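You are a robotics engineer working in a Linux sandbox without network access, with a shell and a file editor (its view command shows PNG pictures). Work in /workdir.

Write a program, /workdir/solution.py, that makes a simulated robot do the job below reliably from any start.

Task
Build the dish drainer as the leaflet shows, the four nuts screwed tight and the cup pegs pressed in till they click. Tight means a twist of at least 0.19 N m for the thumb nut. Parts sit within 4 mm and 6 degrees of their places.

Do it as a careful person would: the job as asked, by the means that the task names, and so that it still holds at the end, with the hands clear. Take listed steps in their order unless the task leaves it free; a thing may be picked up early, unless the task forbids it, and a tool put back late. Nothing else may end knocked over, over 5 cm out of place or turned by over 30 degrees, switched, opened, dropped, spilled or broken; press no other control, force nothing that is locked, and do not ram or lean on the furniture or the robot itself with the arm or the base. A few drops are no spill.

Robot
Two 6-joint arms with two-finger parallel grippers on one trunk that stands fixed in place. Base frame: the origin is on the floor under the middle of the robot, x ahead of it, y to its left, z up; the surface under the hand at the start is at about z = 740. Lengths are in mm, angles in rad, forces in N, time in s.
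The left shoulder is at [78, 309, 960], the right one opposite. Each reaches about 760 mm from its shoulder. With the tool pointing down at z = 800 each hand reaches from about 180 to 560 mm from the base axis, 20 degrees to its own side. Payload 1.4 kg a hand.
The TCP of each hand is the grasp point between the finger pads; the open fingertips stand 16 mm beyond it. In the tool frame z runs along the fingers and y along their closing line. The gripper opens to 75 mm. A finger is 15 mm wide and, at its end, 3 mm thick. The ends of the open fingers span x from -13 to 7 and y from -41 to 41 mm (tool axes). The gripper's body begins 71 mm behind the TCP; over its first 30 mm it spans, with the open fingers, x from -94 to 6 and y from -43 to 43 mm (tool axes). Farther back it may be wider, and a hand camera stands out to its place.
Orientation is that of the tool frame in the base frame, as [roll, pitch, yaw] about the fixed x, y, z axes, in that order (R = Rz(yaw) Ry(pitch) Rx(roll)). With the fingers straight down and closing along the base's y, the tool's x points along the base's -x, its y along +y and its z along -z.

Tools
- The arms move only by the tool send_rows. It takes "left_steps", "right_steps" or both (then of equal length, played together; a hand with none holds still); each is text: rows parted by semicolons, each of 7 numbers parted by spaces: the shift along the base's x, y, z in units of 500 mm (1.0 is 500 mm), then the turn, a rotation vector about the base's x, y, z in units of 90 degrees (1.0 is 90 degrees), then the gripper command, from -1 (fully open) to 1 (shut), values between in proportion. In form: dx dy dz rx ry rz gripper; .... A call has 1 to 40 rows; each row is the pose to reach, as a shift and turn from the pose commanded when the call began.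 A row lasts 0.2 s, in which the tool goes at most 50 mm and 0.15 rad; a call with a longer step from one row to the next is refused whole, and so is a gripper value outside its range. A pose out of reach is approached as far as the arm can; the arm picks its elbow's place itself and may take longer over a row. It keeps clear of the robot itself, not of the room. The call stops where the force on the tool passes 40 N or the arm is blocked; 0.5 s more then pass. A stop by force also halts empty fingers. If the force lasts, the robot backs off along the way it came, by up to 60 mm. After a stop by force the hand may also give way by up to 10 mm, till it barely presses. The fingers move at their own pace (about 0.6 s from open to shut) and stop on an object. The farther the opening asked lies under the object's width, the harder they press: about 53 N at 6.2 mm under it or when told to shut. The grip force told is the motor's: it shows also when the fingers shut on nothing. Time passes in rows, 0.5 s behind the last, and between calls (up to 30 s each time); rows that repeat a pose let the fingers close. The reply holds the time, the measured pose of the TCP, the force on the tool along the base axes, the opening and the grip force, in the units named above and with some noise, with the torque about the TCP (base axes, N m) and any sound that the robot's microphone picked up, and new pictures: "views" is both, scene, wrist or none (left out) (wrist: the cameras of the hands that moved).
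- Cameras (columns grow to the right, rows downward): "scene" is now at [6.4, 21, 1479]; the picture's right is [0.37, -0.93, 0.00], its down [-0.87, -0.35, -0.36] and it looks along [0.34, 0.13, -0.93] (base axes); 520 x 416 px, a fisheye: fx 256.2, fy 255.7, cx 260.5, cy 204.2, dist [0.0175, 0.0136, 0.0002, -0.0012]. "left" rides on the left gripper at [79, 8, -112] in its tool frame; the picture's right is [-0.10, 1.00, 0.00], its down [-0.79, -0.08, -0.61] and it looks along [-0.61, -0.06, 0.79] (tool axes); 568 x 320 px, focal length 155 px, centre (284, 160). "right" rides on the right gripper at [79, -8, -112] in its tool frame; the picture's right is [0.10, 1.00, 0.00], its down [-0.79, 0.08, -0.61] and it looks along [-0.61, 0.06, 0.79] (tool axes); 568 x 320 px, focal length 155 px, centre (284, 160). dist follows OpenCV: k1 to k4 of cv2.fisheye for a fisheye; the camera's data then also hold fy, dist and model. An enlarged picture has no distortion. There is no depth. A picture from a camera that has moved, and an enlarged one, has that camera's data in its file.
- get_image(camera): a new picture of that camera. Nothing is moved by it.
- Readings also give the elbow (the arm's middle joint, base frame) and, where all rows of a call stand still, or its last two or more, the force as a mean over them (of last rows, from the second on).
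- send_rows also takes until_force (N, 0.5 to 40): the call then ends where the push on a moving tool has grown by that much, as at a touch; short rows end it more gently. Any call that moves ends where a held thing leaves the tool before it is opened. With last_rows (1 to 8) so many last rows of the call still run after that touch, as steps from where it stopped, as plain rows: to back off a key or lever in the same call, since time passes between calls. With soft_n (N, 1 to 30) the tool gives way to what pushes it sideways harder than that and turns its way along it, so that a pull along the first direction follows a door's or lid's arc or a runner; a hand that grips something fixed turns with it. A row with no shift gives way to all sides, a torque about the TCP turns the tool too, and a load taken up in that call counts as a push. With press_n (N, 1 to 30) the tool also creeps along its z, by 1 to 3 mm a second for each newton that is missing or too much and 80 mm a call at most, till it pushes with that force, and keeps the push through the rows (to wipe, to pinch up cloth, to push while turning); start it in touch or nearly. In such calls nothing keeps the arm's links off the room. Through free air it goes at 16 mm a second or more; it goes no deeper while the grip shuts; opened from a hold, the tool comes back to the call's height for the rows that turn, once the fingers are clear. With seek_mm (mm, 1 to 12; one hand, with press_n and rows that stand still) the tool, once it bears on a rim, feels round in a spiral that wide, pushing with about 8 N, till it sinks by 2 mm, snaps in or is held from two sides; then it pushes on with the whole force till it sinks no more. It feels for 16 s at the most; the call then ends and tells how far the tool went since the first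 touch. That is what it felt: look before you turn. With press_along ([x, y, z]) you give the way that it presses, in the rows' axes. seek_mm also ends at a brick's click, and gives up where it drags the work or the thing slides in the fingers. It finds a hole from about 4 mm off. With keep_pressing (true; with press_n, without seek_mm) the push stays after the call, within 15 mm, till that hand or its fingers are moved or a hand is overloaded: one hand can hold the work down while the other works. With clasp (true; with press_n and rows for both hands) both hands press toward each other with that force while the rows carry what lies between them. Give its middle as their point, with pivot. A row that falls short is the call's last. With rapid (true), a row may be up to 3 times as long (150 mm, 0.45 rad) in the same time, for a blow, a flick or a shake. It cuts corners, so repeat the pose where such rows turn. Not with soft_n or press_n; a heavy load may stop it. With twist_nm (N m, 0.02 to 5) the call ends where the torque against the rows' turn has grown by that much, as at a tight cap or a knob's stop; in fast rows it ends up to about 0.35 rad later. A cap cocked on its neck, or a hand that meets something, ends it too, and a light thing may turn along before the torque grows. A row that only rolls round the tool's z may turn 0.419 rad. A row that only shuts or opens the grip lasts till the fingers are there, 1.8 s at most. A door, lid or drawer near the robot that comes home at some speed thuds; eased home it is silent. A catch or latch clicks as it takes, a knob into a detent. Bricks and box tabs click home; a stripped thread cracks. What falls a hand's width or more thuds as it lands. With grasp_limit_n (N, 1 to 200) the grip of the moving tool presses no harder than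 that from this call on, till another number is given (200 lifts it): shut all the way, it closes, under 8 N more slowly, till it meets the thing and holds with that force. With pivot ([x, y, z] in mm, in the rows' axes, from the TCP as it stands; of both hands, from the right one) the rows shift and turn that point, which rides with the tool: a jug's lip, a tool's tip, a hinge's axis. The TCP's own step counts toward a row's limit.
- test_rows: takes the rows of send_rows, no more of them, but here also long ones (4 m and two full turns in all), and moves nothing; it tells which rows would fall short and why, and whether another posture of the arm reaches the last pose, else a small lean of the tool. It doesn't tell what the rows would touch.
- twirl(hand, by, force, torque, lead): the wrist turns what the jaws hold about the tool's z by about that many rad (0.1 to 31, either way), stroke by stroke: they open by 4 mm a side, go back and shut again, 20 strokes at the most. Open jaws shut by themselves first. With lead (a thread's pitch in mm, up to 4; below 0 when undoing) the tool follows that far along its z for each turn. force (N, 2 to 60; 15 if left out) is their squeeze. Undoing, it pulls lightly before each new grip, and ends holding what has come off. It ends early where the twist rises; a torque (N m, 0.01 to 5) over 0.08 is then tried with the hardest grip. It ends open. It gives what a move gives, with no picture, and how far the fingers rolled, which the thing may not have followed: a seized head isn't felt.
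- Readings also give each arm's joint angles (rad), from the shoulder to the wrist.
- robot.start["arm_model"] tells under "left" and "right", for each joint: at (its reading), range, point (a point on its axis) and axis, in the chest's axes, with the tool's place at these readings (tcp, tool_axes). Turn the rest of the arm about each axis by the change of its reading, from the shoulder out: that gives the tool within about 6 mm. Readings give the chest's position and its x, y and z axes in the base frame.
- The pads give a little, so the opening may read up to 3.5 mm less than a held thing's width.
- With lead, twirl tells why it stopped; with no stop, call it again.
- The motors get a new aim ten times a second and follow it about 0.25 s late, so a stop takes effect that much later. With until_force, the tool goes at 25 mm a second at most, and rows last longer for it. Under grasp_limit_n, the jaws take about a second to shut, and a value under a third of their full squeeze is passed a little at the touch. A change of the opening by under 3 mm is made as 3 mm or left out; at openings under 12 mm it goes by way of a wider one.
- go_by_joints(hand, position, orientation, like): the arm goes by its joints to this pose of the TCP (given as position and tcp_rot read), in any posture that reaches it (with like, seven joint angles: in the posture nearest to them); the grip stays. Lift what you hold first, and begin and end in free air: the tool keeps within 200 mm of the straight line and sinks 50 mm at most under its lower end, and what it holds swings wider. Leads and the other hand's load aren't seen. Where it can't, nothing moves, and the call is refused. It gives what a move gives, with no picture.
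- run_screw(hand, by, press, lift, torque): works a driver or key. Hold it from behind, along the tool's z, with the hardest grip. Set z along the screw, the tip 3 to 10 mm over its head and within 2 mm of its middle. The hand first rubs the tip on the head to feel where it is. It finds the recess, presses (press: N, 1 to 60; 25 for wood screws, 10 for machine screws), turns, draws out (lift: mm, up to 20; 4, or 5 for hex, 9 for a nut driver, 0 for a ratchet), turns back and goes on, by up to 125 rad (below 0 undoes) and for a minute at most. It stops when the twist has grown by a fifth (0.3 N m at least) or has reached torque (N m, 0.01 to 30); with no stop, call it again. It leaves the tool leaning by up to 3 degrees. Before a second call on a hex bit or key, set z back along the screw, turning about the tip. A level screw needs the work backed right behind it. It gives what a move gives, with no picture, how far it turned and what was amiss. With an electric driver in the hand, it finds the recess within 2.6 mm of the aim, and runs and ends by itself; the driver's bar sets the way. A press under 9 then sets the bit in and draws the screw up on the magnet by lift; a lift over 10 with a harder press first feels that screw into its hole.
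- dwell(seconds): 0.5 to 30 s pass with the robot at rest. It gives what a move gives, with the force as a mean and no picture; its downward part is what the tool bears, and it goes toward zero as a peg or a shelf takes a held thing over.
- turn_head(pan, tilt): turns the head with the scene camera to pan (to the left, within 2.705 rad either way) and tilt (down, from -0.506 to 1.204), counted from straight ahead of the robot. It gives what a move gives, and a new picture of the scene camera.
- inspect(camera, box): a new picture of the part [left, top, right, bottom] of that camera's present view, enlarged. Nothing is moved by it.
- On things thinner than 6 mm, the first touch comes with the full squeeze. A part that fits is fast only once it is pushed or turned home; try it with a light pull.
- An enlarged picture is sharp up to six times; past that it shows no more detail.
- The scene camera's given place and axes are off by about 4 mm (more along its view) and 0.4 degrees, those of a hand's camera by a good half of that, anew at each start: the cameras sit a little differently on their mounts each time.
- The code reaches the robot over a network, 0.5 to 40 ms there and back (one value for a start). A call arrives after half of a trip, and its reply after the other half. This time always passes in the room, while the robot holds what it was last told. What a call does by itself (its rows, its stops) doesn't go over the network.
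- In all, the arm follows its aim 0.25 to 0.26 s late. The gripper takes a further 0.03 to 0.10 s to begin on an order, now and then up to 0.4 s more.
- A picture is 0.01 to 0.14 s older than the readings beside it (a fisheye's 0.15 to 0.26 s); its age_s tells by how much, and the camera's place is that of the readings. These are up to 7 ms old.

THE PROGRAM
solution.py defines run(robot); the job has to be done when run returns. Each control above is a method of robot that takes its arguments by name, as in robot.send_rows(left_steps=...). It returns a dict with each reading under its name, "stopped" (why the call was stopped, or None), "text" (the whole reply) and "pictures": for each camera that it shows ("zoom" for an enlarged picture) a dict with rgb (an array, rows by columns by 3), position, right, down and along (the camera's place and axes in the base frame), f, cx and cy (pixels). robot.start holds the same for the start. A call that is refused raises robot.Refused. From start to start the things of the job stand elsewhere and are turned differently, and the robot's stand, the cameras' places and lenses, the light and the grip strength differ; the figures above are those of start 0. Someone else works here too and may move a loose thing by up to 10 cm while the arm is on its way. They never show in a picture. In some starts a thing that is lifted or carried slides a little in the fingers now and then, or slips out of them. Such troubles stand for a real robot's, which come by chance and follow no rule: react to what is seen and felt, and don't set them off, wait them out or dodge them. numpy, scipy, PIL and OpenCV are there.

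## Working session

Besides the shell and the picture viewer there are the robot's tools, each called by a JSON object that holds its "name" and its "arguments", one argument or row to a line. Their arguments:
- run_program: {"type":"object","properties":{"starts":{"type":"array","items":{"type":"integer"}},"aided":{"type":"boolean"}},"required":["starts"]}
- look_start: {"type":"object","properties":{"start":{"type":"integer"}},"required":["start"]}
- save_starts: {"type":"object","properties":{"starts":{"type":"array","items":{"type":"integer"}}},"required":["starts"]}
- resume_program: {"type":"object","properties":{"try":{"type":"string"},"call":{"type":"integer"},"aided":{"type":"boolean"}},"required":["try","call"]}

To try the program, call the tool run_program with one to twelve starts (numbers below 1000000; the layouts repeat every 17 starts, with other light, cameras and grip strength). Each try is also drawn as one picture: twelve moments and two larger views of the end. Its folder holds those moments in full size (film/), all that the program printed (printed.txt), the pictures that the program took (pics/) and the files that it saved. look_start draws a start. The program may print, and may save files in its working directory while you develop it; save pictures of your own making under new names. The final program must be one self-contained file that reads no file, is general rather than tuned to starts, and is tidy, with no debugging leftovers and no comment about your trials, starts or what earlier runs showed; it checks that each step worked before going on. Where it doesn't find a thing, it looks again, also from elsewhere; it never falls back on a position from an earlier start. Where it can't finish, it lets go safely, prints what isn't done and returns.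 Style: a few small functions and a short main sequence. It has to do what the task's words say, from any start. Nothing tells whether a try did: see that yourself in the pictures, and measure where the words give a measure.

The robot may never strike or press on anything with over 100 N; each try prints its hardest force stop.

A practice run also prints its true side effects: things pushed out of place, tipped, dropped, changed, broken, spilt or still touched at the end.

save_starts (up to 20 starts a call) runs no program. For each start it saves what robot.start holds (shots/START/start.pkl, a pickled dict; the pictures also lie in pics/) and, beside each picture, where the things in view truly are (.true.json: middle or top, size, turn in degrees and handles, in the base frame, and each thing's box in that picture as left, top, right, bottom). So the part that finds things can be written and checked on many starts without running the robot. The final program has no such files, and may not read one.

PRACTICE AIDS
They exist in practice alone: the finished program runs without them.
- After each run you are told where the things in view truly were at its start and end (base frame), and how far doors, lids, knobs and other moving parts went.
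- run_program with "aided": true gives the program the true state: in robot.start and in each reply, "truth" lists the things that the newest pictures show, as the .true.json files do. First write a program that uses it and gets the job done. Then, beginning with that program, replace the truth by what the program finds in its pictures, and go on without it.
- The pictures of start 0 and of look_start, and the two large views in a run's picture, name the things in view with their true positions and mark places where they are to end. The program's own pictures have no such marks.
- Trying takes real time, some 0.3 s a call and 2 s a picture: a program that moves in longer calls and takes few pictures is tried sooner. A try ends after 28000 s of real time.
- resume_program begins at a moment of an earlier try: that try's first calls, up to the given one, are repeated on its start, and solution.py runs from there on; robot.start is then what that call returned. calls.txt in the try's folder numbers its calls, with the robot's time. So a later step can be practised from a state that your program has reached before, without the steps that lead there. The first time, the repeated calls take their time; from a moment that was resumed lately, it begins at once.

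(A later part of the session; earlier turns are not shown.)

{"name": "run_program", "arguments": {
  "starts": [221,223,225,226,228,229,230,232,233,235,236,237],
  "aided": true
}}

```text
start 221: the program ran to its end; ended at 336 s after 240 calls; force stops 0; side effects: drainer tray is still touched; picture: runs/068_start221/film.png
truly, at the start (base frame, mm): drainer base middle [475.0, -50.0, 761.0], turned -90.0 degrees; drainer rail middle [548.0, 180.0, 750.0], turned 0.0 degrees; drainer rail middle [256.0, 239.0, 750.0], turned 91.0 degrees; tall hoop middle [508.0, -306.0, 806.0], turned 0.0 degrees; tall hoop middle [466.0, -307.0, 806.0], turned 0.0 degrees; tall hoop middle [424.0, -307.0, 806.0], turned 0.0 degrees; low hoop middle [382.0, -307.0, 788.0], turned 0.0 degrees; low hoop middle [340.0, -307.0, 788.0], turned 0.0 degrees; low hoop middle [298.0, -308.0, 788.0], turned 0.0 degrees; cutlery pot middle [519.0, -424.0, 780.0], turned -160.0 degrees; pot divider middle [634.0, -321.0, 790.0], turned 112.0 degrees; thumb nut middle [648.0, -67.0, 747.0], turned -29.0 degrees; thumb nut middle [357.0, 166.0, 747.0], turned 50.0 degrees; thumb nut middle [277.0, 22.0, 747.0], turned 33.0 degrees; thumb nut middle [272.0, -151.0, 747.0], turned 106.0 degrees; cup peg middle [407.0, 302.0, 795.0], turned -89.0 degrees
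truly, at the end (base frame, mm): drainer base middle [364.0, -71.0, 762.0], turned -94.0 degrees; drainer rail middle [548.0, 180.0, 750.0], turned 0.0 degrees; drainer rail middle [256.0, 239.0, 750.0], turned 91.0 degrees; tall hoop middle [508.0, -306.0, 806.0], turned 0.0 degrees; tall hoop middle [466.0, -307.0, 806.0], turned 0.0 degrees; tall hoop middle [424.0, -307.0, 806.0], turned 0.0 degrees; low hoop middle [382.0, -307.0, 788.0], turned 0.0 degrees; low hoop middle [340.0, -307.0, 788.0], turned 0.0 degrees; low hoop middle [298.0, -308.0, 788.0], turned 0.0 degrees; cutlery pot middle [519.0, -424.0, 780.0], turned -160.0 degrees; pot divider middle [634.0, -321.0, 790.0], turned 112.0 degrees; thumb nut middle [357.0, 166.0, 747.0], turned 50.0 degrees; thumb nut middle [322.0, 248.0, 747.0], turned 107.0 degrees; thumb nut middle [379.0, -410.0, 747.0], turned 90.0 degrees; cup peg middle [407.0, 302.0, 795.0], turned -89.0 degrees; cup peg middle [462.0, 304.0, 795.0], turned -89.0 degrees
Setback: the right arm falls short of [ 276. -218.  766.]
Setback: the right arm falls short of [ 276. -218.  766.]
Setback: the right arm falls short of [ 276. -218.  766.]
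Setback: the right arm falls short of [ 276. -218.  766.]
Setback: the right arm falls short of [ 276. -218.  766.]
Setback: the right arm falls short of [ 276. -218.  766.]
Setback: the right arm falls short of [ 276. -218.  766.]
Setback: the right arm falls short of [ 276. -218.  766.]
Setback: the right arm falls short of [ 277. -218.  766.]
Not done: rail not built in, rail not built in, nut not built in, nut not built in, nut not built in, nut not built in, tall hoop not built in, tall hoop not built in, tall hoop not built in, low hoop not built in, low hoop not built in, low hoop not built in, peg not built in, peg not built in, peg not built in, pot not built in, divider not built in
real time 316

start 223: the program ran to its end; ended at 3444 s after 1899 calls; force stops 0; side effects: none; picture: runs/068_start223/film.png
truly, at the start (base frame, mm): drainer base middle [552.0, 50.0, 761.0], turned -92.0 degrees; drainer rail middle [482.0, 238.0, 750.0], turned 0.0 degrees; drainer rail middle [561.0, 310.0, 750.0], turned 4.0 degrees; tall hoop middle [590.0, -221.0, 806.0], turned -2.0 degrees; tall hoop middle [548.0, -220.0, 806.0], turned -2.0 degrees; tall hoop middle [506.0, -219.0, 806.0], turned -2.0 degrees; low hoop middle [464.0, -217.0, 788.0], turned -2.0 degrees; low hoop middle [422.0, -216.0, 788.0], turned -2.0 degrees; low hoop middle [380.0, -215.0, 788.0], turned -2.0 degrees; cutlery pot middle [541.0, -378.0, 780.0], turned -54.0 degrees; pot divider middle [350.0, -358.0, 790.0], turned 76.0 degrees; thumb nut middle [416.0, 391.0, 747.0], turned -15.0 degrees; thumb nut middle [391.0, 126.0, 747.0], turned -94.0 degrees; thumb nut middle [333.0, -98.0, 747.0], turned 57.0 degrees; thumb nut middle [321.0, -275.0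, 747.0], turned -46.0 degrees; cup peg middle [488.0, 409.0, 795.0], turned -97.0 degrees
truly, at the end (base frame, mm): drainer base middle [403.0, 4.0, 761.0], turned -97.0 degrees; drainer rail middle [481.0, -6.0, 759.0], turned -97.0 degrees; drainer rail middle [402.0, 4.0, 759.0], turned -97.0 degrees; tall hoop middle [444.0, 16.0, 810.0], turned -97.0 degrees; tall hoop middle [448.0, 50.0, 810.0], turned -97.0 degrees; tall hoop middle [453.0, 84.0, 810.0], turned -98.0 degrees; low hoop middle [430.0, -85.0, 792.0], turned -97.0 degrees; low hoop middle [439.0, -19.0, 793.0], turned -97.0 degrees; low hoop middle [435.0, -52.0, 792.0], turned -97.0 degrees; cutlery pot middle [326.0, -88.0, 789.0], turned 145.0 degrees; pot divider middle [327.0, -87.0, 803.0], turned 83.0 degrees; thumb nut middle [417.0, 128.0, 776.0], turned -147.0 degrees; thumb nut middle [497.0, 118.0, 776.0], turned -81.0 degrees; thumb nut middle [465.0, -130.0, 776.0], turned 15.0 degrees; thumb nut middle [386.0, -120.0, 776.0], turned -52.0 degrees; cup peg middle [335.0, -8.0, 799.0], turned -112.0 degrees
Setback: the base is not where it was
Setback: the base is not where it was
The drainer is built.
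real time 2682

start 225: the program ran to its end; ended at 3092 s after 1685 calls; force stops 0; side effects: none; picture: runs/068_start225/film.png
truly, at the start (base frame, mm): drainer base middle [530.0, 57.0, 761.0], turned -83.0 degrees; drainer rail middle [457.0, 253.0, 750.0], turned 1.0 degrees; drainer rail middle [447.0, 299.0, 750.0], turned 0.0 degrees; tall hoop middle [532.0, -188.0, 806.0], turned -2.0 degrees; tall hoop middle [490.0, -187.0, 806.0], turned -2.0 degrees; tall hoop middle [448.0, -185.0, 806.0], turned -2.0 degrees; low hoop middle [406.0, -183.0, 788.0], turned -2.0 degrees; low hoop middle [364.0, -182.0, 788.0], turned -2.0 degrees; low hoop middle [322.0, -180.0, 788.0], turned -2.0 degrees; cutlery pot middle [495.0, -355.0, 780.0], turned 41.0 degrees; pot divider middle [374.0, -371.0, 790.0], turned -137.0 degrees; thumb nut middle [259.0, 305.0, 747.0], turned -92.0 degrees; thumb nut middle [275.0, 41.0, 747.0], turned 164.0 degrees; thumb nut middle [364.0, 155.0, 747.0], turned -48.0 degrees; thumb nut middle [332.0, 67.0, 747.0], turned -55.0 degrees; cup peg middle [355.0, 377.0, 795.0], turned -59.0 degrees
truly, at the end (base frame, mm): drainer base middle [365.0, 39.0, 761.0], turned -88.0 degrees; drainer rail middle [443.0, 42.0, 759.0], turned -88.0 degrees; drainer rail middle [363.0, 39.0, 759.0], turned -88.0 degrees; tall hoop middle [399.0, 124.0, 810.0], turned -88.0 degrees; tall hoop middle [400.0, 92.0, 810.0], turned -87.0 degrees; tall hoop middle [402.0, 58.0, 810.0], turned -87.0 degrees; low hoop middle [403.0, 24.0, 792.0], turned -87.0 degrees; low hoop middle [405.0, -10.0, 792.0], turned -88.0 degrees; low hoop middle [406.0, -44.0, 792.0], turned -87.0 degrees; cutlery pot middle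 [303.0, -64.0, 789.0], turned 69.0 degrees; pot divider middle [303.0, -65.0, 803.0], turned -88.0 degrees; thumb nut middle [358.0, 164.0, 776.0], turned -149.0 degrees; thumb nut middle [448.0, -82.0, 776.0], turned -103.0 degrees; thumb nut middle [438.0, 168.0, 776.0], turned -149.0 degrees; thumb nut middle [368.0, -85.0, 776.0], turned -34.0 degrees; cup peg middle [297.0, 82.0, 799.0], turned -28.0 degrees
The drainer is built.
real time 2363

start 226: the program ran to its end; ended at 3248 s after 1765 calls; force stops 0; side effects: none; picture: runs/068_start226/film.png
truly, at the start (base frame, mm): drainer base middle [529.0, 60.0, 761.0], turned -89.0 degrees; drainer rail middle [492.0, 256.0, 750.0], turned -1.0 degrees; drainer rail middle [665.0, 315.0, 750.0], turned 173.0 degrees; tall hoop middle [585.0, -195.0, 806.0], turned 0.0 degrees; tall hoop middle [543.0, -195.0, 806.0], turned 0.0 degrees; tall hoop middle [501.0, -195.0, 806.0], turned 0.0 degrees; low hoop middle [459.0, -195.0, 788.0], turned 0.0 degrees; low hoop middle [417.0, -195.0, 788.0], turned 0.0 degrees; low hoop middle [375.0, -195.0, 788.0], turned 0.0 degrees; cutlery pot middle [503.0, -333.0, 780.0], turned 152.0 degrees; pot divider middle [393.0, -315.0, 790.0], turned 2.0 degrees; thumb nut middle [321.0, 359.0, 747.0], turned 48.0 degrees; thumb nut middle [312.0, 275.0, 747.0], turned -56.0 degrees; thumb nut middle [433.0, 319.0, 747.0], turned 151.0 degrees; thumb nut middle [352.0, -39.0, 747.0], turned 135.0 degrees; cup peg middle [437.0, 437.0, 795.0], turned -93.0 degrees
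truly, at the end (base frame, mm): drainer base middle [388.0, 31.0, 761.0], turned -94.0 degrees; drainer rail middle [466.0, 27.0, 759.0], turned -94.0 degrees; drainer rail middle [386.0, 31.0, 759.0], turned 86.0 degrees; tall hoop middle [428.0, 46.0, 810.0], turned -93.0 degrees; tall hoop middle [429.0, 79.0, 810.0], turned -94.0 degrees; tall hoop middle [431.0, 115.0, 810.0], turned -93.0 degrees; low hoop middle [423.0, -23.0, 793.0], turned 87.0 degrees; low hoop middle [425.0, 12.0, 792.0], turned -93.0 degrees; low hoop middle [420.0, -58.0, 792.0], turned -93.0 degrees; cutlery pot middle [317.0, -64.0, 789.0], turned 178.0 degrees; pot divider middle [317.0, -65.0, 803.0], turned -93.0 degrees; thumb nut middle [394.0, 156.0, 776.0], turned 34.0 degrees; thumb nut middle [474.0, 151.0, 776.0], turned -85.0 degrees; thumb nut middle [458.0, -99.0, 776.0], turned 158.0 degrees; thumb nut middle [378.0, -93.0, 776.0], turned 105.0 degrees; cup peg middle [325.0, 80.0, 799.0], turned -154.0 degrees
Setback: the rail is not in the left hand
Setback: the left arm was stopped: stopped in row 1 (left hand): the held thing left the tool; the commanded pose is now the measured one
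The drainer is built.
real time 2510

start 228: the program ran to its end; ended at 3310 s after 1791 calls; force stops 0; side effects: none; picture: runs/068_start228/film.png
truly, at the start (base frame, mm): drainer base middle [454.0, -39.0, 761.0], turned -90.0 degrees; drainer rail middle [496.0, 149.0, 750.0], turned 2.0 degrees; drainer rail middle [435.0, 206.0, 750.0], turned 0.0 degrees; tall hoop middle [510.0, -281.0, 806.0], turned -2.0 degrees; tall hoop middle [468.0, -280.0, 806.0], turned -2.0 degrees; tall hoop middle [426.0, -279.0, 806.0], turned -2.0 degrees; low hoop middle [385.0, -278.0, 788.0], turned -2.0 degrees; low hoop middle [343.0, -276.0, 788.0], turned -2.0 degrees; low hoop middle [301.0, -275.0, 788.0], turned -2.0 degrees; cutlery pot middle [512.0, -418.0, 780.0], turned 32.0 degrees; pot divider middle [218.0, -196.0, 790.0], turned -175.0 degrees; thumb nut middle [298.0, 72.0, 747.0], turned 105.0 degrees; thumb nut middle [271.0, -72.0, 747.0], turned -85.0 degrees; thumb nut middle [229.0, 269.0, 747.0], turned 7.0 degrees; thumb nut middle [256.0, 124.0, 747.0], turned 68.0 degrees; cup peg middle [338.0, 326.0, 795.0], turned -111.0 degrees
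truly, at the end (base frame, mm): drainer base middle [362.0, -48.0, 761.0], turned -89.0 degrees; drainer rail middle [440.0, -47.0, 759.0], turned -89.0 degrees; drainer rail middle [360.0, -48.0, 759.0], turned -89.0 degrees; tall hoop middle [399.0, -31.0, 810.0], turned -89.0 degrees; tall hoop middle [399.0, 4.0, 810.0], turned 91.0 degrees; tall hoop middle [399.0, 37.0, 810.0], turned -89.0 degrees; low hoop middle [400.0, -65.0, 792.0], turned -89.0 degrees; low hoop middle [400.0, -98.0, 792.0], turned -89.0 degrees; low hoop middle [401.0, -132.0, 792.0], turned -89.0 degrees; cutlery pot middle [296.0, -150.0, 789.0], turned -123.0 degrees; pot divider middle [296.0, -150.0, 803.0], turned -89.0 degrees; thumb nut middle [441.0, -172.0, 776.0], turned -14.0 degrees; thumb nut middle [358.0, 77.0, 776.0], turned -82.0 degrees; thumb nut middle [438.0, 78.0, 776.0], turned -126.0 degrees; thumb nut middle [361.0, -173.0, 776.0], turned -67.0 degrees; cup peg middle [296.0, -69.0, 799.0], turned 121.0 degrees
Setback: the fingers have missed a nut
The drainer is built.
real time 2514

start 229: the program ran to its end; ended at 3370 s after 1758 calls; force stops 0; side effects: none; picture: runs/068_start229/film.png
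truly, at the start (base frame, mm): drainer base middle [489.0, 100.0, 761.0], turned -94.0 degrees; drainer rail middle [453.0, 304.0, 750.0], turned 5.0 degrees; drainer rail middle [445.0, 358.0, 750.0], turned 0.0 degrees; tall hoop middle [580.0, -145.0, 806.0], turned -3.0 degrees; tall hoop middle [538.0, -143.0, 806.0], turned -3.0 degrees; tall hoop middle [496.0, -141.0, 806.0], turned -3.0 degrees; low hoop middle [454.0, -139.0, 788.0], turned -3.0 degrees; low hoop middle [412.0, -137.0, 788.0], turned -3.0 degrees; low hoop middle [370.0, -135.0, 788.0], turned -3.0 degrees; cutlery pot middle [294.0, 2.0, 780.0], turned -145.0 degrees; pot divider middle [419.0, -293.0, 790.0], turned -101.0 degrees; thumb nut middle [265.0, 292.0, 747.0], turned -149.0 degrees; thumb nut middle [285.0, 162.0, 747.0], turned 20.0 degrees; thumb nut middle [330.0, -245.0, 747.0], turned -78.0 degrees; thumb nut middle [293.0, -123.0, 747.0], turned -153.0 degrees; cup peg middle [486.0, 464.0, 795.0], turned -107.0 degrees
truly, at the end (base frame, mm): drainer base middle [345.0, 89.0, 761.0], turned -94.0 degrees; drainer rail middle [343.0, 89.0, 759.0], turned -94.0 degrees; drainer rail middle [422.0, 83.0, 759.0], turned -94.0 degrees; tall hoop middle [384.0, 103.0, 810.0], turned -93.0 degrees; tall hoop middle [387.0, 137.0, 810.0], turned -94.0 degrees; tall hoop middle [389.0, 170.0, 810.0], turned 86.0 degrees; low hoop middle [377.0, 2.0, 792.0], turned -94.0 degrees; low hoop middle [379.0, 36.0, 793.0], turned -94.0 degrees; low hoop middle [381.0, 69.0, 792.0], turned -94.0 degrees; cutlery pot middle [273.0, -7.0, 789.0], turned -4.0 degrees; pot divider middle [272.0, -8.0, 803.0], turned -94.0 degrees; thumb nut middle [352.0, 214.0, 776.0], turned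 92.0 degrees; thumb nut middle [431.0, 208.0, 776.0], turned -89.0 degrees; thumb nut middle [334.0, -36.0, 776.0], turned -12.0 degrees; thumb nut middle [414.0, -41.0, 776.0], turned 126.0 degrees; cup peg middle [278.0, 74.0, 799.0], turned -124.0 degrees
Setback: the rail is not where it was
Setback: the pot is not where it was
The drainer is built.
real time 2586

start 230: the program ran to its end; ended at 3160 s after 1658 calls; force stops 0; side effects: none; picture: runs/068_start230/film.png
truly, at the start (base frame, mm): drainer base middle [364.0, 50.0, 761.0], turned -91.0 degrees; drainer rail middle [362.0, 249.0, 750.0], turned 5.0 degrees; drainer rail middle [362.0, 307.0, 750.0], turned 0.0 degrees; tall hoop middle [458.0, -193.0, 806.0], turned -2.0 degrees; tall hoop middle [416.0, -192.0, 806.0], turned -2.0 degrees; tall hoop middle [374.0, -191.0, 806.0], turned -2.0 degrees; low hoop middle [332.0, -190.0, 788.0], turned -2.0 degrees; low hoop middle [290.0, -188.0, 788.0], turned -2.0 degrees; low hoop middle [248.0, -187.0, 788.0], turned -2.0 degrees; cutlery pot middle [451.0, -373.0, 780.0], turned -141.0 degrees; pot divider middle [357.0, -317.0, 790.0], turned 48.0 degrees; thumb nut middle [260.0, 376.0, 747.0], turned -23.0 degrees; thumb nut middle [513.0, -74.0, 747.0], turned 123.0 degrees; thumb nut middle [181.0, -50.0, 747.0], turned 13.0 degrees; thumb nut middle [242.0, -363.0, 747.0], turned 21.0 degrees; cup peg middle [340.0, 385.0, 795.0], turned -77.0 degrees
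truly, at the end (base frame, mm): drainer base middle [369.0, 58.0, 761.0], turned -94.0 degrees; drainer rail middle [367.0, 59.0, 759.0], turned -94.0 degrees; drainer rail middle [446.0, 53.0, 759.0], turned -94.0 degrees; tall hoop middle [410.0, 107.0, 810.0], turned -93.0 degrees; tall hoop middle [408.0, 73.0, 810.0], turned -94.0 degrees; tall hoop middle [412.0, 141.0, 810.0], turned 86.0 degrees; low hoop middle [403.0, 5.0, 792.0], turned -94.0 degrees; low hoop middle [401.0, -29.0, 792.0], turned -94.0 degrees; low hoop middle [406.0, 39.0, 792.0], turned -94.0 degrees; cutlery pot middle [297.0, -37.0, 789.0], turned 49.0 degrees; pot divider middle [297.0, -38.0, 803.0], turned 86.0 degrees; thumb nut middle [455.0, 178.0, 776.0], turned -54.0 degrees; thumb nut middle [358.0, -66.0, 776.0], turned 145.0 degrees; thumb nut middle [376.0, 183.0, 776.0], turned -126.0 degrees; thumb nut middle [438.0, -72.0, 776.0], turned 73.0 degrees; cup peg middle [311.0, 173.0, 800.0], turned 71.0 degrees
Setback: the nut is not where it was
The drainer is built.
real time 2492

start 232: the program ran to its end; ended at 3403 s after 1838 calls; force stops 0; side effects: none; picture: runs/068_start232/film.png
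truly, at the start (base frame, mm): drainer base middle [464.0, -30.0, 761.0], turned -89.0 degrees; drainer rail middle [439.0, 164.0, 750.0], turned 0.0 degrees; drainer rail middle [417.0, 234.0, 750.0], turned -1.0 degrees; tall hoop middle [633.0, -316.0, 806.0], turned 0.0 degrees; tall hoop middle [591.0, -316.0, 806.0], turned 0.0 degrees; tall hoop middle [549.0, -316.0, 806.0], turned 0.0 degrees; low hoop middle [507.0, -316.0, 788.0], turned 0.0 degrees; low hoop middle [465.0, -316.0, 788.0], turned 0.0 degrees; low hoop middle [423.0, -316.0, 788.0], turned 0.0 degrees; cutlery pot middle [634.0, -116.0, 780.0], turned -95.0 degrees; pot divider middle [342.0, -283.0, 790.0], turned -38.0 degrees; thumb nut middle [315.0, -124.0, 747.0], turned 85.0 degrees; thumb nut middle [268.0, -232.0, 747.0], turned -150.0 degrees; thumb nut middle [283.0, 50.0, 747.0], turned -124.0 degrees; thumb nut middle [377.0, -410.0, 747.0], turned 116.0 degrees; cup peg middle [432.0, 360.0, 795.0], turned -115.0 degrees
truly, at the end (base frame, mm): drainer base middle [339.0, -22.0, 761.0], turned -94.0 degrees; drainer rail middle [337.0, -22.0, 759.0], turned -94.0 degrees; drainer rail middle [416.0, -27.0, 759.0], turned -94.0 degrees; tall hoop middle [378.0, -6.0, 810.0], turned -94.0 degrees; tall hoop middle [380.0, 27.0, 810.0], turned 86.0 degrees; tall hoop middle [382.0, 58.0, 810.0], turned 86.0 degrees; low hoop middle [371.0, -109.0, 792.0], turned -93.0 degrees; low hoop middle [376.0, -41.0, 792.0], turned -94.0 degrees; low hoop middle [374.0, -76.0, 792.0], turned -94.0 degrees; cutlery pot middle [266.0, -118.0, 789.0], turned -50.0 degrees; pot divider middle [266.0, -118.0, 803.0], turned 86.0 degrees; thumb nut middle [328.0, -146.0, 776.0], turned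 -64.0 degrees; thumb nut middle [345.0, 103.0, 776.0], turned 38.0 degrees; thumb nut middle [425.0, 98.0, 776.0], turned -83.0 degrees; thumb nut middle [408.0, -152.0, 776.0], turned 164.0 degrees; cup peg middle [280.0, 92.0, 799.0], turned -94.0 degrees
Setback: the nut is not where it was
Setback: the low hoop does not come away cleanly
The drainer is built.
real time 2575

start 233: the program ran to its end; ended at 3223 s after 1697 calls; force stops 0; side effects: none; picture: runs/068_start233/film.png
truly, at the start (base frame, mm): drainer base middle [474.0, -48.0, 761.0], turned -89.0 degrees; drainer rail middle [389.0, 154.0, 750.0], turned -2.0 degrees; drainer rail middle [478.0, 241.0, 750.0], turned 1.0 degrees; tall hoop middle [512.0, -276.0, 806.0], turned -1.0 degrees; tall hoop middle [470.0, -275.0, 806.0], turned -1.0 degrees; tall hoop middle [428.0, -274.0, 806.0], turned -1.0 degrees; low hoop middle [386.0, -273.0, 788.0], turned -1.0 degrees; low hoop middle [344.0, -272.0, 788.0], turned -1.0 degrees; low hoop middle [302.0, -271.0, 788.0], turned -1.0 degrees; cutlery pot middle [351.0, -498.0, 780.0], turned 178.0 degrees; pot divider middle [429.0, -430.0, 790.0], turned 34.0 degrees; thumb nut middle [298.0, -28.0, 747.0], turned -130.0 degrees; thumb nut middle [320.0, 307.0, 747.0], turned 162.0 degrees; thumb nut middle [324.0, -83.0, 747.0], turned 24.0 degrees; thumb nut middle [275.0, -171.0, 747.0], turned 178.0 degrees; cup peg middle [458.0, 313.0, 795.0], turned -76.0 degrees
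truly, at the end (base frame, mm): drainer base middle [359.0, -22.0, 761.0], turned -89.0 degrees; drainer rail middle [357.0, -23.0, 759.0], turned -89.0 degrees; drainer rail middle [436.0, -21.0, 759.0], turned -89.0 degrees; tall hoop middle [396.0, -5.0, 810.0], turned 91.0 degrees; tall hoop middle [395.0, 30.0, 810.0], turned -89.0 degrees; tall hoop middle [395.0, 63.0, 810.0], turned 91.0 degrees; low hoop middle [396.0, -39.0, 792.0], turned -89.0 degrees; low hoop middle [398.0, -74.0, 793.0], turned -89.0 degrees; low hoop middle [398.0, -107.0, 792.0], turned -89.0 degrees; cutlery pot middle [294.0, -124.0, 789.0], turned 69.0 degrees; pot divider middle [295.0, -125.0, 803.0], turned 91.0 degrees; thumb nut middle [434.0, 104.0, 776.0], turned 138.0 degrees; thumb nut middle [354.0, 102.0, 776.0], turned -150.0 degrees; thumb nut middle [439.0, -146.0, 776.0], turned -34.0 degrees; thumb nut middle [359.0, -147.0, 776.0], turned -162.0 degrees; cup peg middle [292.0, 21.0, 799.0], turned -104.0 degrees
The drainer is built.
real time 2487

start 235: the program ran to its end; ended at 3494 s after 1974 calls; force stops 0; side effects: none; picture: runs/068_start235/film.png
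truly, at the start (base frame, mm): drainer base middle [575.0, -52.0, 761.0], turned -88.0 degrees; drainer rail middle [504.0, 158.0, 750.0], turned 2.0 degrees; drainer rail middle [543.0, 215.0, 750.0], turned 4.0 degrees; tall hoop middle [581.0, -304.0, 806.0], turned -3.0 degrees; tall hoop middle [539.0, -302.0, 806.0], turned -3.0 degrees; tall hoop middle [497.0, -300.0, 806.0], turned -3.0 degrees; low hoop middle [455.0, -299.0, 788.0], turned -3.0 degrees; low hoop middle [413.0, -297.0, 788.0], turned -3.0 degrees; low hoop middle [371.0, -295.0, 788.0], turned -3.0 degrees; cutlery pot middle [681.0, -292.0, 780.0], turned 131.0 degrees; pot divider middle [771.0, -394.0, 790.0], turned -58.0 degrees; thumb nut middle [733.0, 93.0, 747.0], turned 83.0 degrees; thumb nut middle [419.0, 30.0, 747.0], turned -83.0 degrees; thumb nut middle [408.0, 86.0, 747.0], turned 119.0 degrees; thumb nut middle [362.0, -4.0, 747.0], turned -81.0 degrees; cup peg middle [391.0, 292.0, 795.0], turned -73.0 degrees
truly, at the end (base frame, mm): drainer base middle [442.0, -24.0, 761.0], turned -90.0 degrees; drainer rail middle [440.0, -25.0, 759.0], turned -90.0 degrees; drainer rail middle [520.0, -24.0, 759.0], turned -90.0 degrees; tall hoop middle [480.0, -7.0, 810.0], turned -89.0 degrees; tall hoop middle [480.0, 28.0, 810.0], turned -90.0 degrees; tall hoop middle [479.0, 62.0, 810.0], turned -89.0 degrees; low hoop middle [480.0, -42.0, 792.0], turned 90.0 degrees; low hoop middle [480.0, -75.0, 792.0], turned 90.0 degrees; low hoop middle [481.0, -109.0, 792.0], turned 90.0 degrees; cutlery pot middle [376.0, -125.0, 789.0], turned -124.0 degrees; pot divider middle [377.0, -126.0, 803.0], turned 91.0 degrees; thumb nut middle [520.0, -149.0, 776.0], turned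 -14.0 degrees; thumb nut middle [439.0, 101.0, 776.0], turned -29.0 degrees; thumb nut middle [440.0, -149.0, 776.0], turned 11.0 degrees; thumb nut middle [519.0, 101.0, 776.0], turned 126.0 degrees; cup peg middle [376.0, 20.0, 799.0], turned -44.0 degrees
Setback: the nut is not where it was
Setback: the nut is not where it was
The drainer is built.
real time 2701

start 236: the program ran to its end; ended at 3818 s after 2121 calls; force stops 0; side effects: none; picture: runs/068_start236/film.png
truly, at the start (base frame, mm): drainer base middle [538.0, 5.0, 761.0], turned -179.0 degrees; drainer rail middle [486.0, 238.0, 750.0], turned 9.0 degrees; drainer rail middle [442.0, 306.0, 750.0], turned -3.0 degrees; tall hoop middle [585.0, -195.0, 806.0], turned 0.0 degrees; tall hoop middle [543.0, -195.0, 806.0], turned 0.0 degrees; tall hoop middle [501.0, -195.0, 806.0], turned 0.0 degrees; low hoop middle [459.0, -195.0, 788.0], turned 0.0 degrees; low hoop middle [417.0, -195.0, 788.0], turned 0.0 degrees; low hoop middle [375.0, -195.0, 788.0], turned 0.0 degrees; cutlery pot middle [654.0, -157.0, 780.0], turned -20.0 degrees; pot divider middle [629.0, -312.0, 790.0], turned 21.0 degrees; thumb nut middle [406.0, 171.0, 747.0], turned 0.0 degrees; thumb nut middle [333.0, -26.0, 747.0], turned -53.0 degrees; thumb nut middle [330.0, 27.0, 747.0], turned 137.0 degrees; thumb nut middle [400.0, -363.0, 747.0], turned 114.0 degrees; cup peg middle [479.0, 379.0, 795.0], turned -70.0 degrees
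truly, at the end (base frame, mm): drainer base middle [426.0, 29.0, 761.0], turned -178.0 degrees; drainer rail middle [425.0, 31.0, 759.0], turned 2.0 degrees; drainer rail middle [429.0, -49.0, 759.0], turned 2.0 degrees; tall hoop middle [444.0, -8.0, 810.0], turned 2.0 degrees; tall hoop middle [478.0, -7.0, 810.0], turned 2.0 degrees; tall hoop middle [512.0, -6.0, 810.0], turned 2.0 degrees; low hoop middle [342.0, -11.0, 792.0], turned 2.0 degrees; low hoop middle [410.0, -9.0, 792.0], turned 2.0 degrees; low hoop middle [376.0, -10.0, 792.0], turned 2.0 degrees; cutlery pot middle [323.0, 92.0, 789.0], turned 47.0 degrees; pot divider middle [325.0, 92.0, 803.0], turned 1.0 degrees; thumb nut middle [553.0, -45.0, 776.0], turned 21.0 degrees; thumb nut middle [301.0, 27.0, 776.0], turned -126.0 degrees; thumb nut middle [551.0, 35.0, 776.0], turned 154.0 degrees; thumb nut middle [303.0, -53.0, 776.0], turned 171.0 degrees; cup peg middle [534.0, 99.0, 799.0], turned -13.0 degrees
Setback: the rail is not where it was
Setback: the rail does not come away cleanly
Setback: the rail is not in the left hand
The drainer is built.
real time 2914

start 237: the program ran to its end; ended at 3443 s after 1888 calls; force stops 0; side effects: none; picture: runs/068_start237/film.png
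truly, at the start (base frame, mm): drainer base middle [449.0, -42.0, 761.0], turned -91.0 degrees; drainer rail middle [385.0, 158.0, 750.0], turned 179.0 degrees; drainer rail middle [462.0, 217.0, 750.0], turned -178.0 degrees; tall hoop middle [475.0, -320.0, 806.0], turned -2.0 degrees; tall hoop middle [433.0, -319.0, 806.0], turned -2.0 degrees; tall hoop middle [391.0, -317.0, 806.0], turned -2.0 degrees; low hoop middle [349.0, -316.0, 788.0], turned -2.0 degrees; low hoop middle [307.0, -315.0, 788.0], turned -2.0 degrees; low hoop middle [265.0, -313.0, 788.0], turned -2.0 degrees; cutlery pot middle [251.0, -433.0, 780.0], turned 32.0 degrees; pot divider middle [256.0, -104.0, 790.0], turned 89.0 degrees; thumb nut middle [288.0, -214.0, 747.0], turned -118.0 degrees; thumb nut middle [213.0, -310.0, 747.0], turned 80.0 degrees; thumb nut middle [242.0, 89.0, 747.0], turned -89.0 degrees; thumb nut middle [546.0, -282.0, 747.0], turned 23.0 degrees; cup peg middle [358.0, 299.0, 795.0], turned -72.0 degrees
truly, at the end (base frame, mm): drainer base middle [357.0, -15.0, 761.0], turned -92.0 degrees; drainer rail middle [355.0, -15.0, 759.0], turned 88.0 degrees; drainer rail middle [435.0, -17.0, 759.0], turned 88.0 degrees; tall hoop middle [396.0, 35.0, 810.0], turned -92.0 degrees; tall hoop middle [397.0, 69.0, 810.0], turned 88.0 degrees; tall hoop middle [395.0, 1.0, 810.0], turned 89.0 degrees; low hoop middle [394.0, -33.0, 792.0], turned -91.0 degrees; low hoop middle [394.0, -66.0, 793.0], turned -92.0 degrees; low hoop middle [393.0, -101.0, 792.0], turned -92.0 degrees; cutlery pot middle [288.0, -114.0, 789.0], turned 58.0 degrees; pot divider middle [289.0, -113.0, 803.0], turned 88.0 degrees; thumb nut middle [432.0, -142.0, 776.0],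 turned 173.0 degrees; thumb nut middle [358.0, 110.0, 776.0], turned -38.0 degrees; thumb nut middle [438.0, 108.0, 776.0], turned 152.0 degrees; thumb nut middle [352.0, -140.0, 776.0], turned 122.0 degrees; cup peg middle [290.0, -33.0, 799.0], turned 178.0 degrees
Setback: the rail is not where it was
Setback: the left hand finds no free way to [348. -18. 817.]
The drainer is built.
real time 2693
```

```bash
cd /workdir; cp -r src bak_068; for s in 221 223 225 226 228 229 230 232 233 235 236 237; do echo "== $s $(grep -h VERDICT runs/068_start$s/debug.txt | cut -c1-18)"; grep -h -E "STOPPED|SHORT|RESYNC|Traceback|HOOKED| ease|BAD" runs/068_start$s/debug.txt | cut -c1-150 | uniq | head -4; done; grep -v "^   \[s" runs/068_start221/debug.txt | sed -n '/CHECKPOINT rail /,$p' | cut -c1-250 | grep -v "look\|TRUE\|slide \|miss" | head -50
```

```text
== 221 VERDICT 0 of 17: 
SHORT : row 1 (row 1: the arm would meet the robot's body; short by 4.0 mm and 0.0 rad) 200
SHORT : row 1 (row 1: the arm would meet the robot's body; short by 5.0 mm and 0.0 rad) 201
SHORT : row 1 (row 1: the arm would meet the robot's body; short by 10.0 mm and 0.052 rad) 202
SHORT : row 1 (row 1: the arm would meet the robot's body; short by 10.0 mm and 0.052 rad) 204
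== 223 VERDICT 15 of 17: 
STOPPED stopped in row 19 (left hand): the held thing left the tool; the commanded pose is now the measured one
STOPPED stopped in row 15 (left hand): the held thing left the tool; the commanded pose is now the measured one
== 225 VERDICT 15 of 17: 
== 226 VERDICT 15 of 17: 
STOPPED stopped in row 3 (left hand): the held thing left the tool; the commanded pose is now the measured one
STOPPED stopped in row 1 (left hand): the held thing left the tool; the commanded pose is now the measured one
== 228 VERDICT 15 of 17: 
== 229 VERDICT 15 of 17: 
== 230 VERDICT 15 of 17: 
== 232 VERDICT 15 of 17: 
== 233 VERDICT 15 of 17: 
== 235 VERDICT 15 of 17: 
== 236 VERDICT 15 of 17: 
STOPPED stopped in row 5 (left hand): the held thing left the tool; the commanded pose is now the measured one
== 237 VERDICT 15 of 17: 
SHORT : row 1 (row 1: the arm would meet the robot's body; short by 4.0 mm and 0.0 rad) 211
SHORT : row 1 (row 1: the arm would meet the robot's body; short by 4.0 mm and 0.0 rad) 212
CHECKPOINT rail 103
rest nut [ 271.4 -151.9  740. ] [ 380. -410.  740.] 0.7500739535330965 right
  there nut [ 0.6 -1.2 -0.1] [ 0.2  0.2 -0.5 -4.7 -0.8 -2.2]
  lifted nut 24.9 [ 0.1 -1.3 -2. ] 0.5
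  lower 6.7 0 2.2;  lower 1.3 0 1.5;  lower 0.6 1 7.9;
rest nut [276.3  22.  740. ] [320. 250. 740.] 0.44021632226306906 left
  there nut [-1.   2.2  1. ] [-0.2  0.2 -0.8  0.6 -2.2  0. ]
  lifted nut 24.9 [ 2.  -1.5 -2.3] 0.5
  lower 6.9 0 1.7;  lower 1.0 0 2.4;  lower -1.7 0 6.0;  lower -2.5 1 15.8;
shift [-140.  -20.    0.] base 1.3015989269421946
  there rim [-3.4 -2.4  4.1] [ 0.6  0.  -0.2  7.   9.7  1.8]
SHORT : row 1 (row 1: the arm would meet the robot's body; short by 4.0 mm and 0.0 rad) 200
SHORT : row 1 (row 1: the arm would meet the robot's body; short by 5.0 mm and 0.0 rad) 201
  pulled base [13.6  0.7  1.6] 3.7 [-128.7  -19.2    2.5]
SHORT : row 1 (row 1: the arm would meet the robot's body; short by 10.0 mm and 0.052 rad) 202
SETBACK the right arm falls short of [ 276. -218.  766.] ['<lambda>', 'build', 'do_step', 'slide_aside', 'drag', 'relax', 'slide', 'glide', '_logged', 'send'] 202
SHORT : row 1 (row 1: the arm would meet the robot's body; short by 10.0 mm and 0.052 rad) 204
SETBACK the right arm falls short of [ 276. -218.  766.] ['<lambda>', 'get_ready', 'back_off', 'relax', 'slide', 'glide', '_logged', 'send'] 204
SHORT : row 1 (row 1: the arm would meet the robot's body; short by 10.0 mm and 0.052 rad) 206
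SETBACK the right arm falls short of [ 276. -218.  766.] ['<lambda>', 'get_ready', 'back_off', 'relax', 'slide', 'glide', '_logged', 'send'] 206
SHORT : row 1 (row 1: the arm would meet the robot's body; short by 10.0 mm and 0.052 rad) 208
SETBACK the right arm falls short of [ 276. -218.  766.] ['<lambda>', 'get_ready', 'back_off', 'relax', 'slide', 'glide', '_logged', 'send'] 208
SHORT : row 1 (row 1: the arm would meet the robot's body; short by 10.0 mm and 0.052 rad) 210
SETBACK the right arm falls short of [ 276. -218.  766.] ['<lambda>', 'get_ready', 'back_off', 'relax', 'slide', 'glide', '_logged', 'send'] 210
SHORT : row 1 (row 1: the arm would meet the robot's body; short by 10.0 mm and 0.052 rad) 212
SETBACK the right arm falls short of [ 276. -218.  766.] ['<lambda>', 'get_ready', 'back_off', 'relax', 'slide', 'glide', '_logged', 'send'] 212
SHORT : row 1 (row 1: the arm would meet the robot's body; short by 10.0 mm and 0.052 rad) 214
SETBACK the right arm falls short of [ 276. -218.  766.] ['<lambda>', 'get_ready', 'back_off', 'relax', 'slide', 'glide', '_logged', 'send'] 214
SHORT : row 1 (row 1: the arm would meet the robot's body; short by 10.0 mm and 0.052 rad) 217
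SETBACK the right arm falls short of [ 276. -218.  766.] ['<lambda>', 'back_off', 'relax', 'slide', 'glide', '_logged', 'send'] 217
SHORT : row 1 (row 1: the arm would meet the robot's body; short by 10.0 mm and 0.052 rad) 218
SETBACK the right arm falls short of [ 277. -218.  766.] ['<lambda>', 'back_off', 'relax', 'slide', 'glide', '_logged', 'send'] 218
VERDICT 0 of 17: 
```

```bash
cd /workdir && wc -l src/*.py && cat src/d_hand.py
```

```text
   164 src/a_geom.py
   173 src/b_shapes.py
   252 src/c_vision.py
   189 src/d_hand.py
   244 src/e_survey.py
   308 src/f_plan.py
   208 src/g_world.py
   526 src/h_skills.py
   165 src/i_main.py
  2229 total
# ---------------------------------------------------------------- one arm with its gripper and camera

FULL_OPENING, THINNEST = 75.0, 8.0
TOOL_TO_WRIST = frame(-WRIST_TO_TCP)
PAD, EYE = np.array([-1.5, 0, 9]), np.array([79, 0, -112])
PLAY = np.array([1.0, 1.0, 1.0, 0.009, 0.009, 0.009])
JOINT_STIFFNESS = np.array([400e3, 400e3, 400e3, 10e3, 10e3, 10e3])
UNKNOWN_ARM = np.array([7.0, 7.0, 7.0, 0.06, 0.06, 0.05])


def tool_pose(point, heading=0.0, tilt=0.0):
    """Fingers down at a point, the camera looking toward the heading, the tips leaning that way by the tilt."""
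    return frame(point, rz(heading) @ ry(-tilt) @ DOWN)


def eased(count):
    u = np.arange(1, count + 1) / count
    return 0.3 * u + 0.7 * (u - np.sin(2 * np.pi * u) / (2 * np.pi))


def aim_reached(aims, text):
    """How far a call has got along its aims, by its reply: a row that falls short is the last."""
    short = re.search(r"out of reach.*?row (\d+).*?short by ([\d.]+) mm and ([\d.]+) rad", text)
    if not short:
        return aims[-1]
    row, missing = int(short[1]), np.hypot(float(short[2]), MM[3] * float(short[3]))
    back = gap(aims[row], aims[row - 1])
    return nudged(aims[row], back * min(missing / (norm(back * MM) + 1e-6), 1))


class Hand:
    """Poses given to its methods are true ones; the joints' zero errors and play lie between them and the readings."""

    def __init__(self, robot, name):
        self.robot, self.name = robot, name
        self.zero, self.shift, self.play = np.zeros(6), np.zeros(3), np.eye(4)
        self.sightings, self.errands, self.origin, self.seat = [], [], None, None
        self.wrist = Body("wrist", np.eye(4))
        self.tool = Body("palm", inv(TOOL_TO_WRIST), self.wrist)
        self.fingers = [Body(kind, np.eye(4), self.tool) for kind in ("finger+", "finger-")]
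        self.pinch = Body("pinch", frame(PAD), self.tool)
        self.bodies, self.held, self.grip, self.snapped = [self.tool] + self.fingers, None, -1.0, False
        self.note(robot.start)
        self.aim = self.read
        self.camera = Body("camera", inv(self.read) @ camera_pose(robot.start["pictures"][name]), self.tool)

    def note(self, reply):
        """Takes in the readings of a reply."""
        self.reply, key = reply, self.name + "_"
        self.snapped |= bool(re.search("heard:.*(snap|click)", reply["text"]))
        self.read = frame(reply[key + "position"], Rotation.from_euler("xyz", reply[key + "tcp_rot"]).as_matrix())
        self.opening, self.force = reply[key + "opening"], np.array(reply[key + "contact_force"])
        self.joints = self.joints_near(self.read, np.delete(reply[key + "joint angles"], 2))
        self.wrist.local = self.true_pose(self.joints) @ self.play @ TOOL_TO_WRIST
        for finger, s in zip(self.fingers, (1, -1)):
            finger.local = frame((0, s * max(self.opening, 0) / 2, 0))
        return reply

    def joints_near(self, T, otherwise, within=0.05):
        q = joints_for(self.name, T)
        return q if abs(q - otherwise).max() < within else otherwise

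    def true_pose(self, joints):
        return shifted(chain(self.name, joints + self.zero)[2], self.shift)

    def joints_to(self, T):
        return joints_for(self.name, shifted(T, -self.shift)) - self.zero

    def reading_at(self, T):
        """What the arm would read with the tool truly at T."""
        q = self.joints_to(T @ inv(self.play))
        if np.isnan(q).any():
            raise Trouble(f"the {self.name} hand cannot reach {T[:3, 3].round()}")
        return chain(self.name, q)[2]

    @property
    def pose(self):
        return self.tool.pose

    def send(self, aims, **options):
        for batch in [aims[i:i + 40] for i in range(0, len(aims), 40)]:
            rows = [np.r_[(T[:3, 3] - self.aim[:3, 3]) / 500, rotvec(T @ inv(self.aim)) / (np.pi / 2), self.grip] for T in batch]
            text = ";".join(" ".join(f"{v:.6f}" for v in row) for row in rows)
            try:
                reply = self.note(self.robot.send_rows(**{self.name + "_steps": text}, **options))
            except self.robot.Refused as refusal:
                raise Trouble(f"a move was refused: {refusal}")
            self.aim = self.read if reply["stopped"] else aim_reached([self.aim] + batch, reply["text"])
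            if self.held and self.opening < THINNEST:
                raise Trouble(f"the {self.held.kind} is not in the {self.name} hand")
            if reply["stopped"] and "twist_nm" not in options:
                raise Trouble(f"the {self.name} arm was stopped: {reply['stopped']}")
            if reply["stopped"]:
                break
            if norm(gap(self.aim, batch[-1]) * MM) > 14:
                raise Trouble(f"the {self.name} arm falls short of {batch[-1][:3, 3].round()}")
        return reply

    def glide(self, at, pace, hold=1, **options):
        """Follows the aims at(u), u from 0 to 1, at no more than pace mm a row."""
        marks = [at(u) for u in np.linspace(0, 1, 9)]
        steps = np.array([gap(A, B) for A, B in zip(marks, marks[1:])])
        count = int(8 * 1.7 * max(norm(steps[:, :3]).max() / pace, norm(steps[:, 3:]).max() / min(0.12, pace / 200))) + 1
        return self.send([at(u) for u in eased(count)] + [marks[-1]] * hold, **options)

    def swing(self, route, pace=40):
        """Goes through a list of joint postures. In free air the arm rests near its aim, or else that was noted wrongly."""
        self.play = np.eye(4)
        if norm(gap(self.aim, self.read) * MM) > 7:
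            debug("RESYNC", gap(self.aim, self.read) * K, CALLS[0])  # DEV
            self.aim = self.read
        for goal in route:
            start = self.joints_near(self.aim, self.joints)
            self.glide(lambda u: chain(self.name, start + u * (goal - start))[2], pace, hold=0)

    def slide(self, aim, pace=20, **options):
        """Moves the aim in a straight line."""
        start, step = self.aim, gap(self.aim, aim)
        return self.glide(lambda u: nudged(start, u * step), pace, **options)

    def go(self, T, pace=20, **options):
        return self.slide(self.reading_at(T), pace, **options)

    def settle(self, T, within=0.6):
        """Goes to T and takes out what the joints' friction leaves, unless something is in the way."""
        goal, idle = self.reading_at(T), self.force
        self.slide(goal if norm(goal[:3, 3] - self.read[:3, 3]) > 3 else self.aim @ inv(self.read) @ goal, 10)
        for _ in range(4):
            miss = (goal - self.read)[:3, 3]
            if norm(miss * (1, 1, 0.5)) < within or norm(self.force - idle) > 16:
                break
            self.send([shifted(self.aim, 0.8 * miss.clip(-5, 5))])

    def relax(self, lift=0.0):
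        """Stops pressing on whatever the hand touches."""
        self.slide(raised(self.read, lift))

    def push(self, force, shift):
        """Bends the soft joints so that the pads push with that much more force, and shifts the aim."""
        points, axes, T = chain(self.name, self.joints)
        bend = np.cross(axes, apply(T, PAD) - points) @ force / JOINT_STIFFNESS
        return self.slide(shifted(chain(self.name, self.joints_near(self.aim, self.joints, 0.4) + bend)[2], shift), 6, hold=2)

    def set_opening(self, width, **options):
        self.grip = float(np.clip(1 - 2 * width / FULL_OPENING, -1, 1))
        return self.send([self.aim] * 2, **options)

    def view(self):
        reply = self.send([self.aim], views="wrist")
        return View(reply["pictures"][self.name], self.camera)

    def keep_play(self):
        """Keeps what a picture has shown about the tool's pose for the next small moves."""
        self.play = inv(self.true_pose(self.joints)) @ self.pose

    def learn(self, information):
        """Refits the joints' zero errors with one more sighting: the tool's pose now, known to that information."""
        noise = np.linalg.inv(information + 1e-6 * np.eye(6)) + np.diag(PLAY ** 2)
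        self.sightings.append((self.joints, self.wrist.pose, np.linalg.inv(noise)))
        prior = np.diag(1 / np.array([0.02, 0.02, 0.02, 0.06, 0.04, 0.04, 2.5, 2.5, 1.5]) ** 2)
        for _ in range(3):
            H, g = prior.copy(), -prior @ np.r_[self.zero, self.shift]
            for q, seen, weight in self.sightings:
                points, axes, T = chain(self.name, q + self.zero)
                W = shifted(T, self.shift) @ TOOL_TO_WRIST
                R = W[:3, :3]
                J = np.block([[R.T @ np.cross(axes, points[5] - points).T, R.T], [R.T @ axes.T, np.zeros((3, 3))]])
                miss = gap(W, seen)
                weight = weight / (1 + miss @ weight @ miss / 30)
                H, g = H + J.T @ weight @ J, g + J.T @ weight @ miss
            step = np.linalg.solve(H, g)
            self.zero, self.shift = self.zero + step[:6], self.shift + step[6:]
        self.play = np.eye(4)
        self.note(self.reply)


def enlarge(robot, name, view, points, margin=6.0):
    """An enlarged view around some points; None if they lie outside the view."""
    pixels, depth = view.project(np.reshape(points, (-1, 3)))
    pixels = pixels[(depth > 20) & view.holds(pixels, 0)]
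    if not len(pixels):
        return None
    low, high = pixels.min(0) - margin, pixels.max(0) + margin
    half = view.size / 2 * np.clip(((high - low) / view.size).max(), 1 / 6, 1)
    middle = np.clip((low + high) / 2, half, view.size - half)
    box = [int(v) for v in np.r_[middle - half, middle + half]]
    return View(robot.inspect(camera=name, box=box)["pictures"]["zoom"], view.camera)
```

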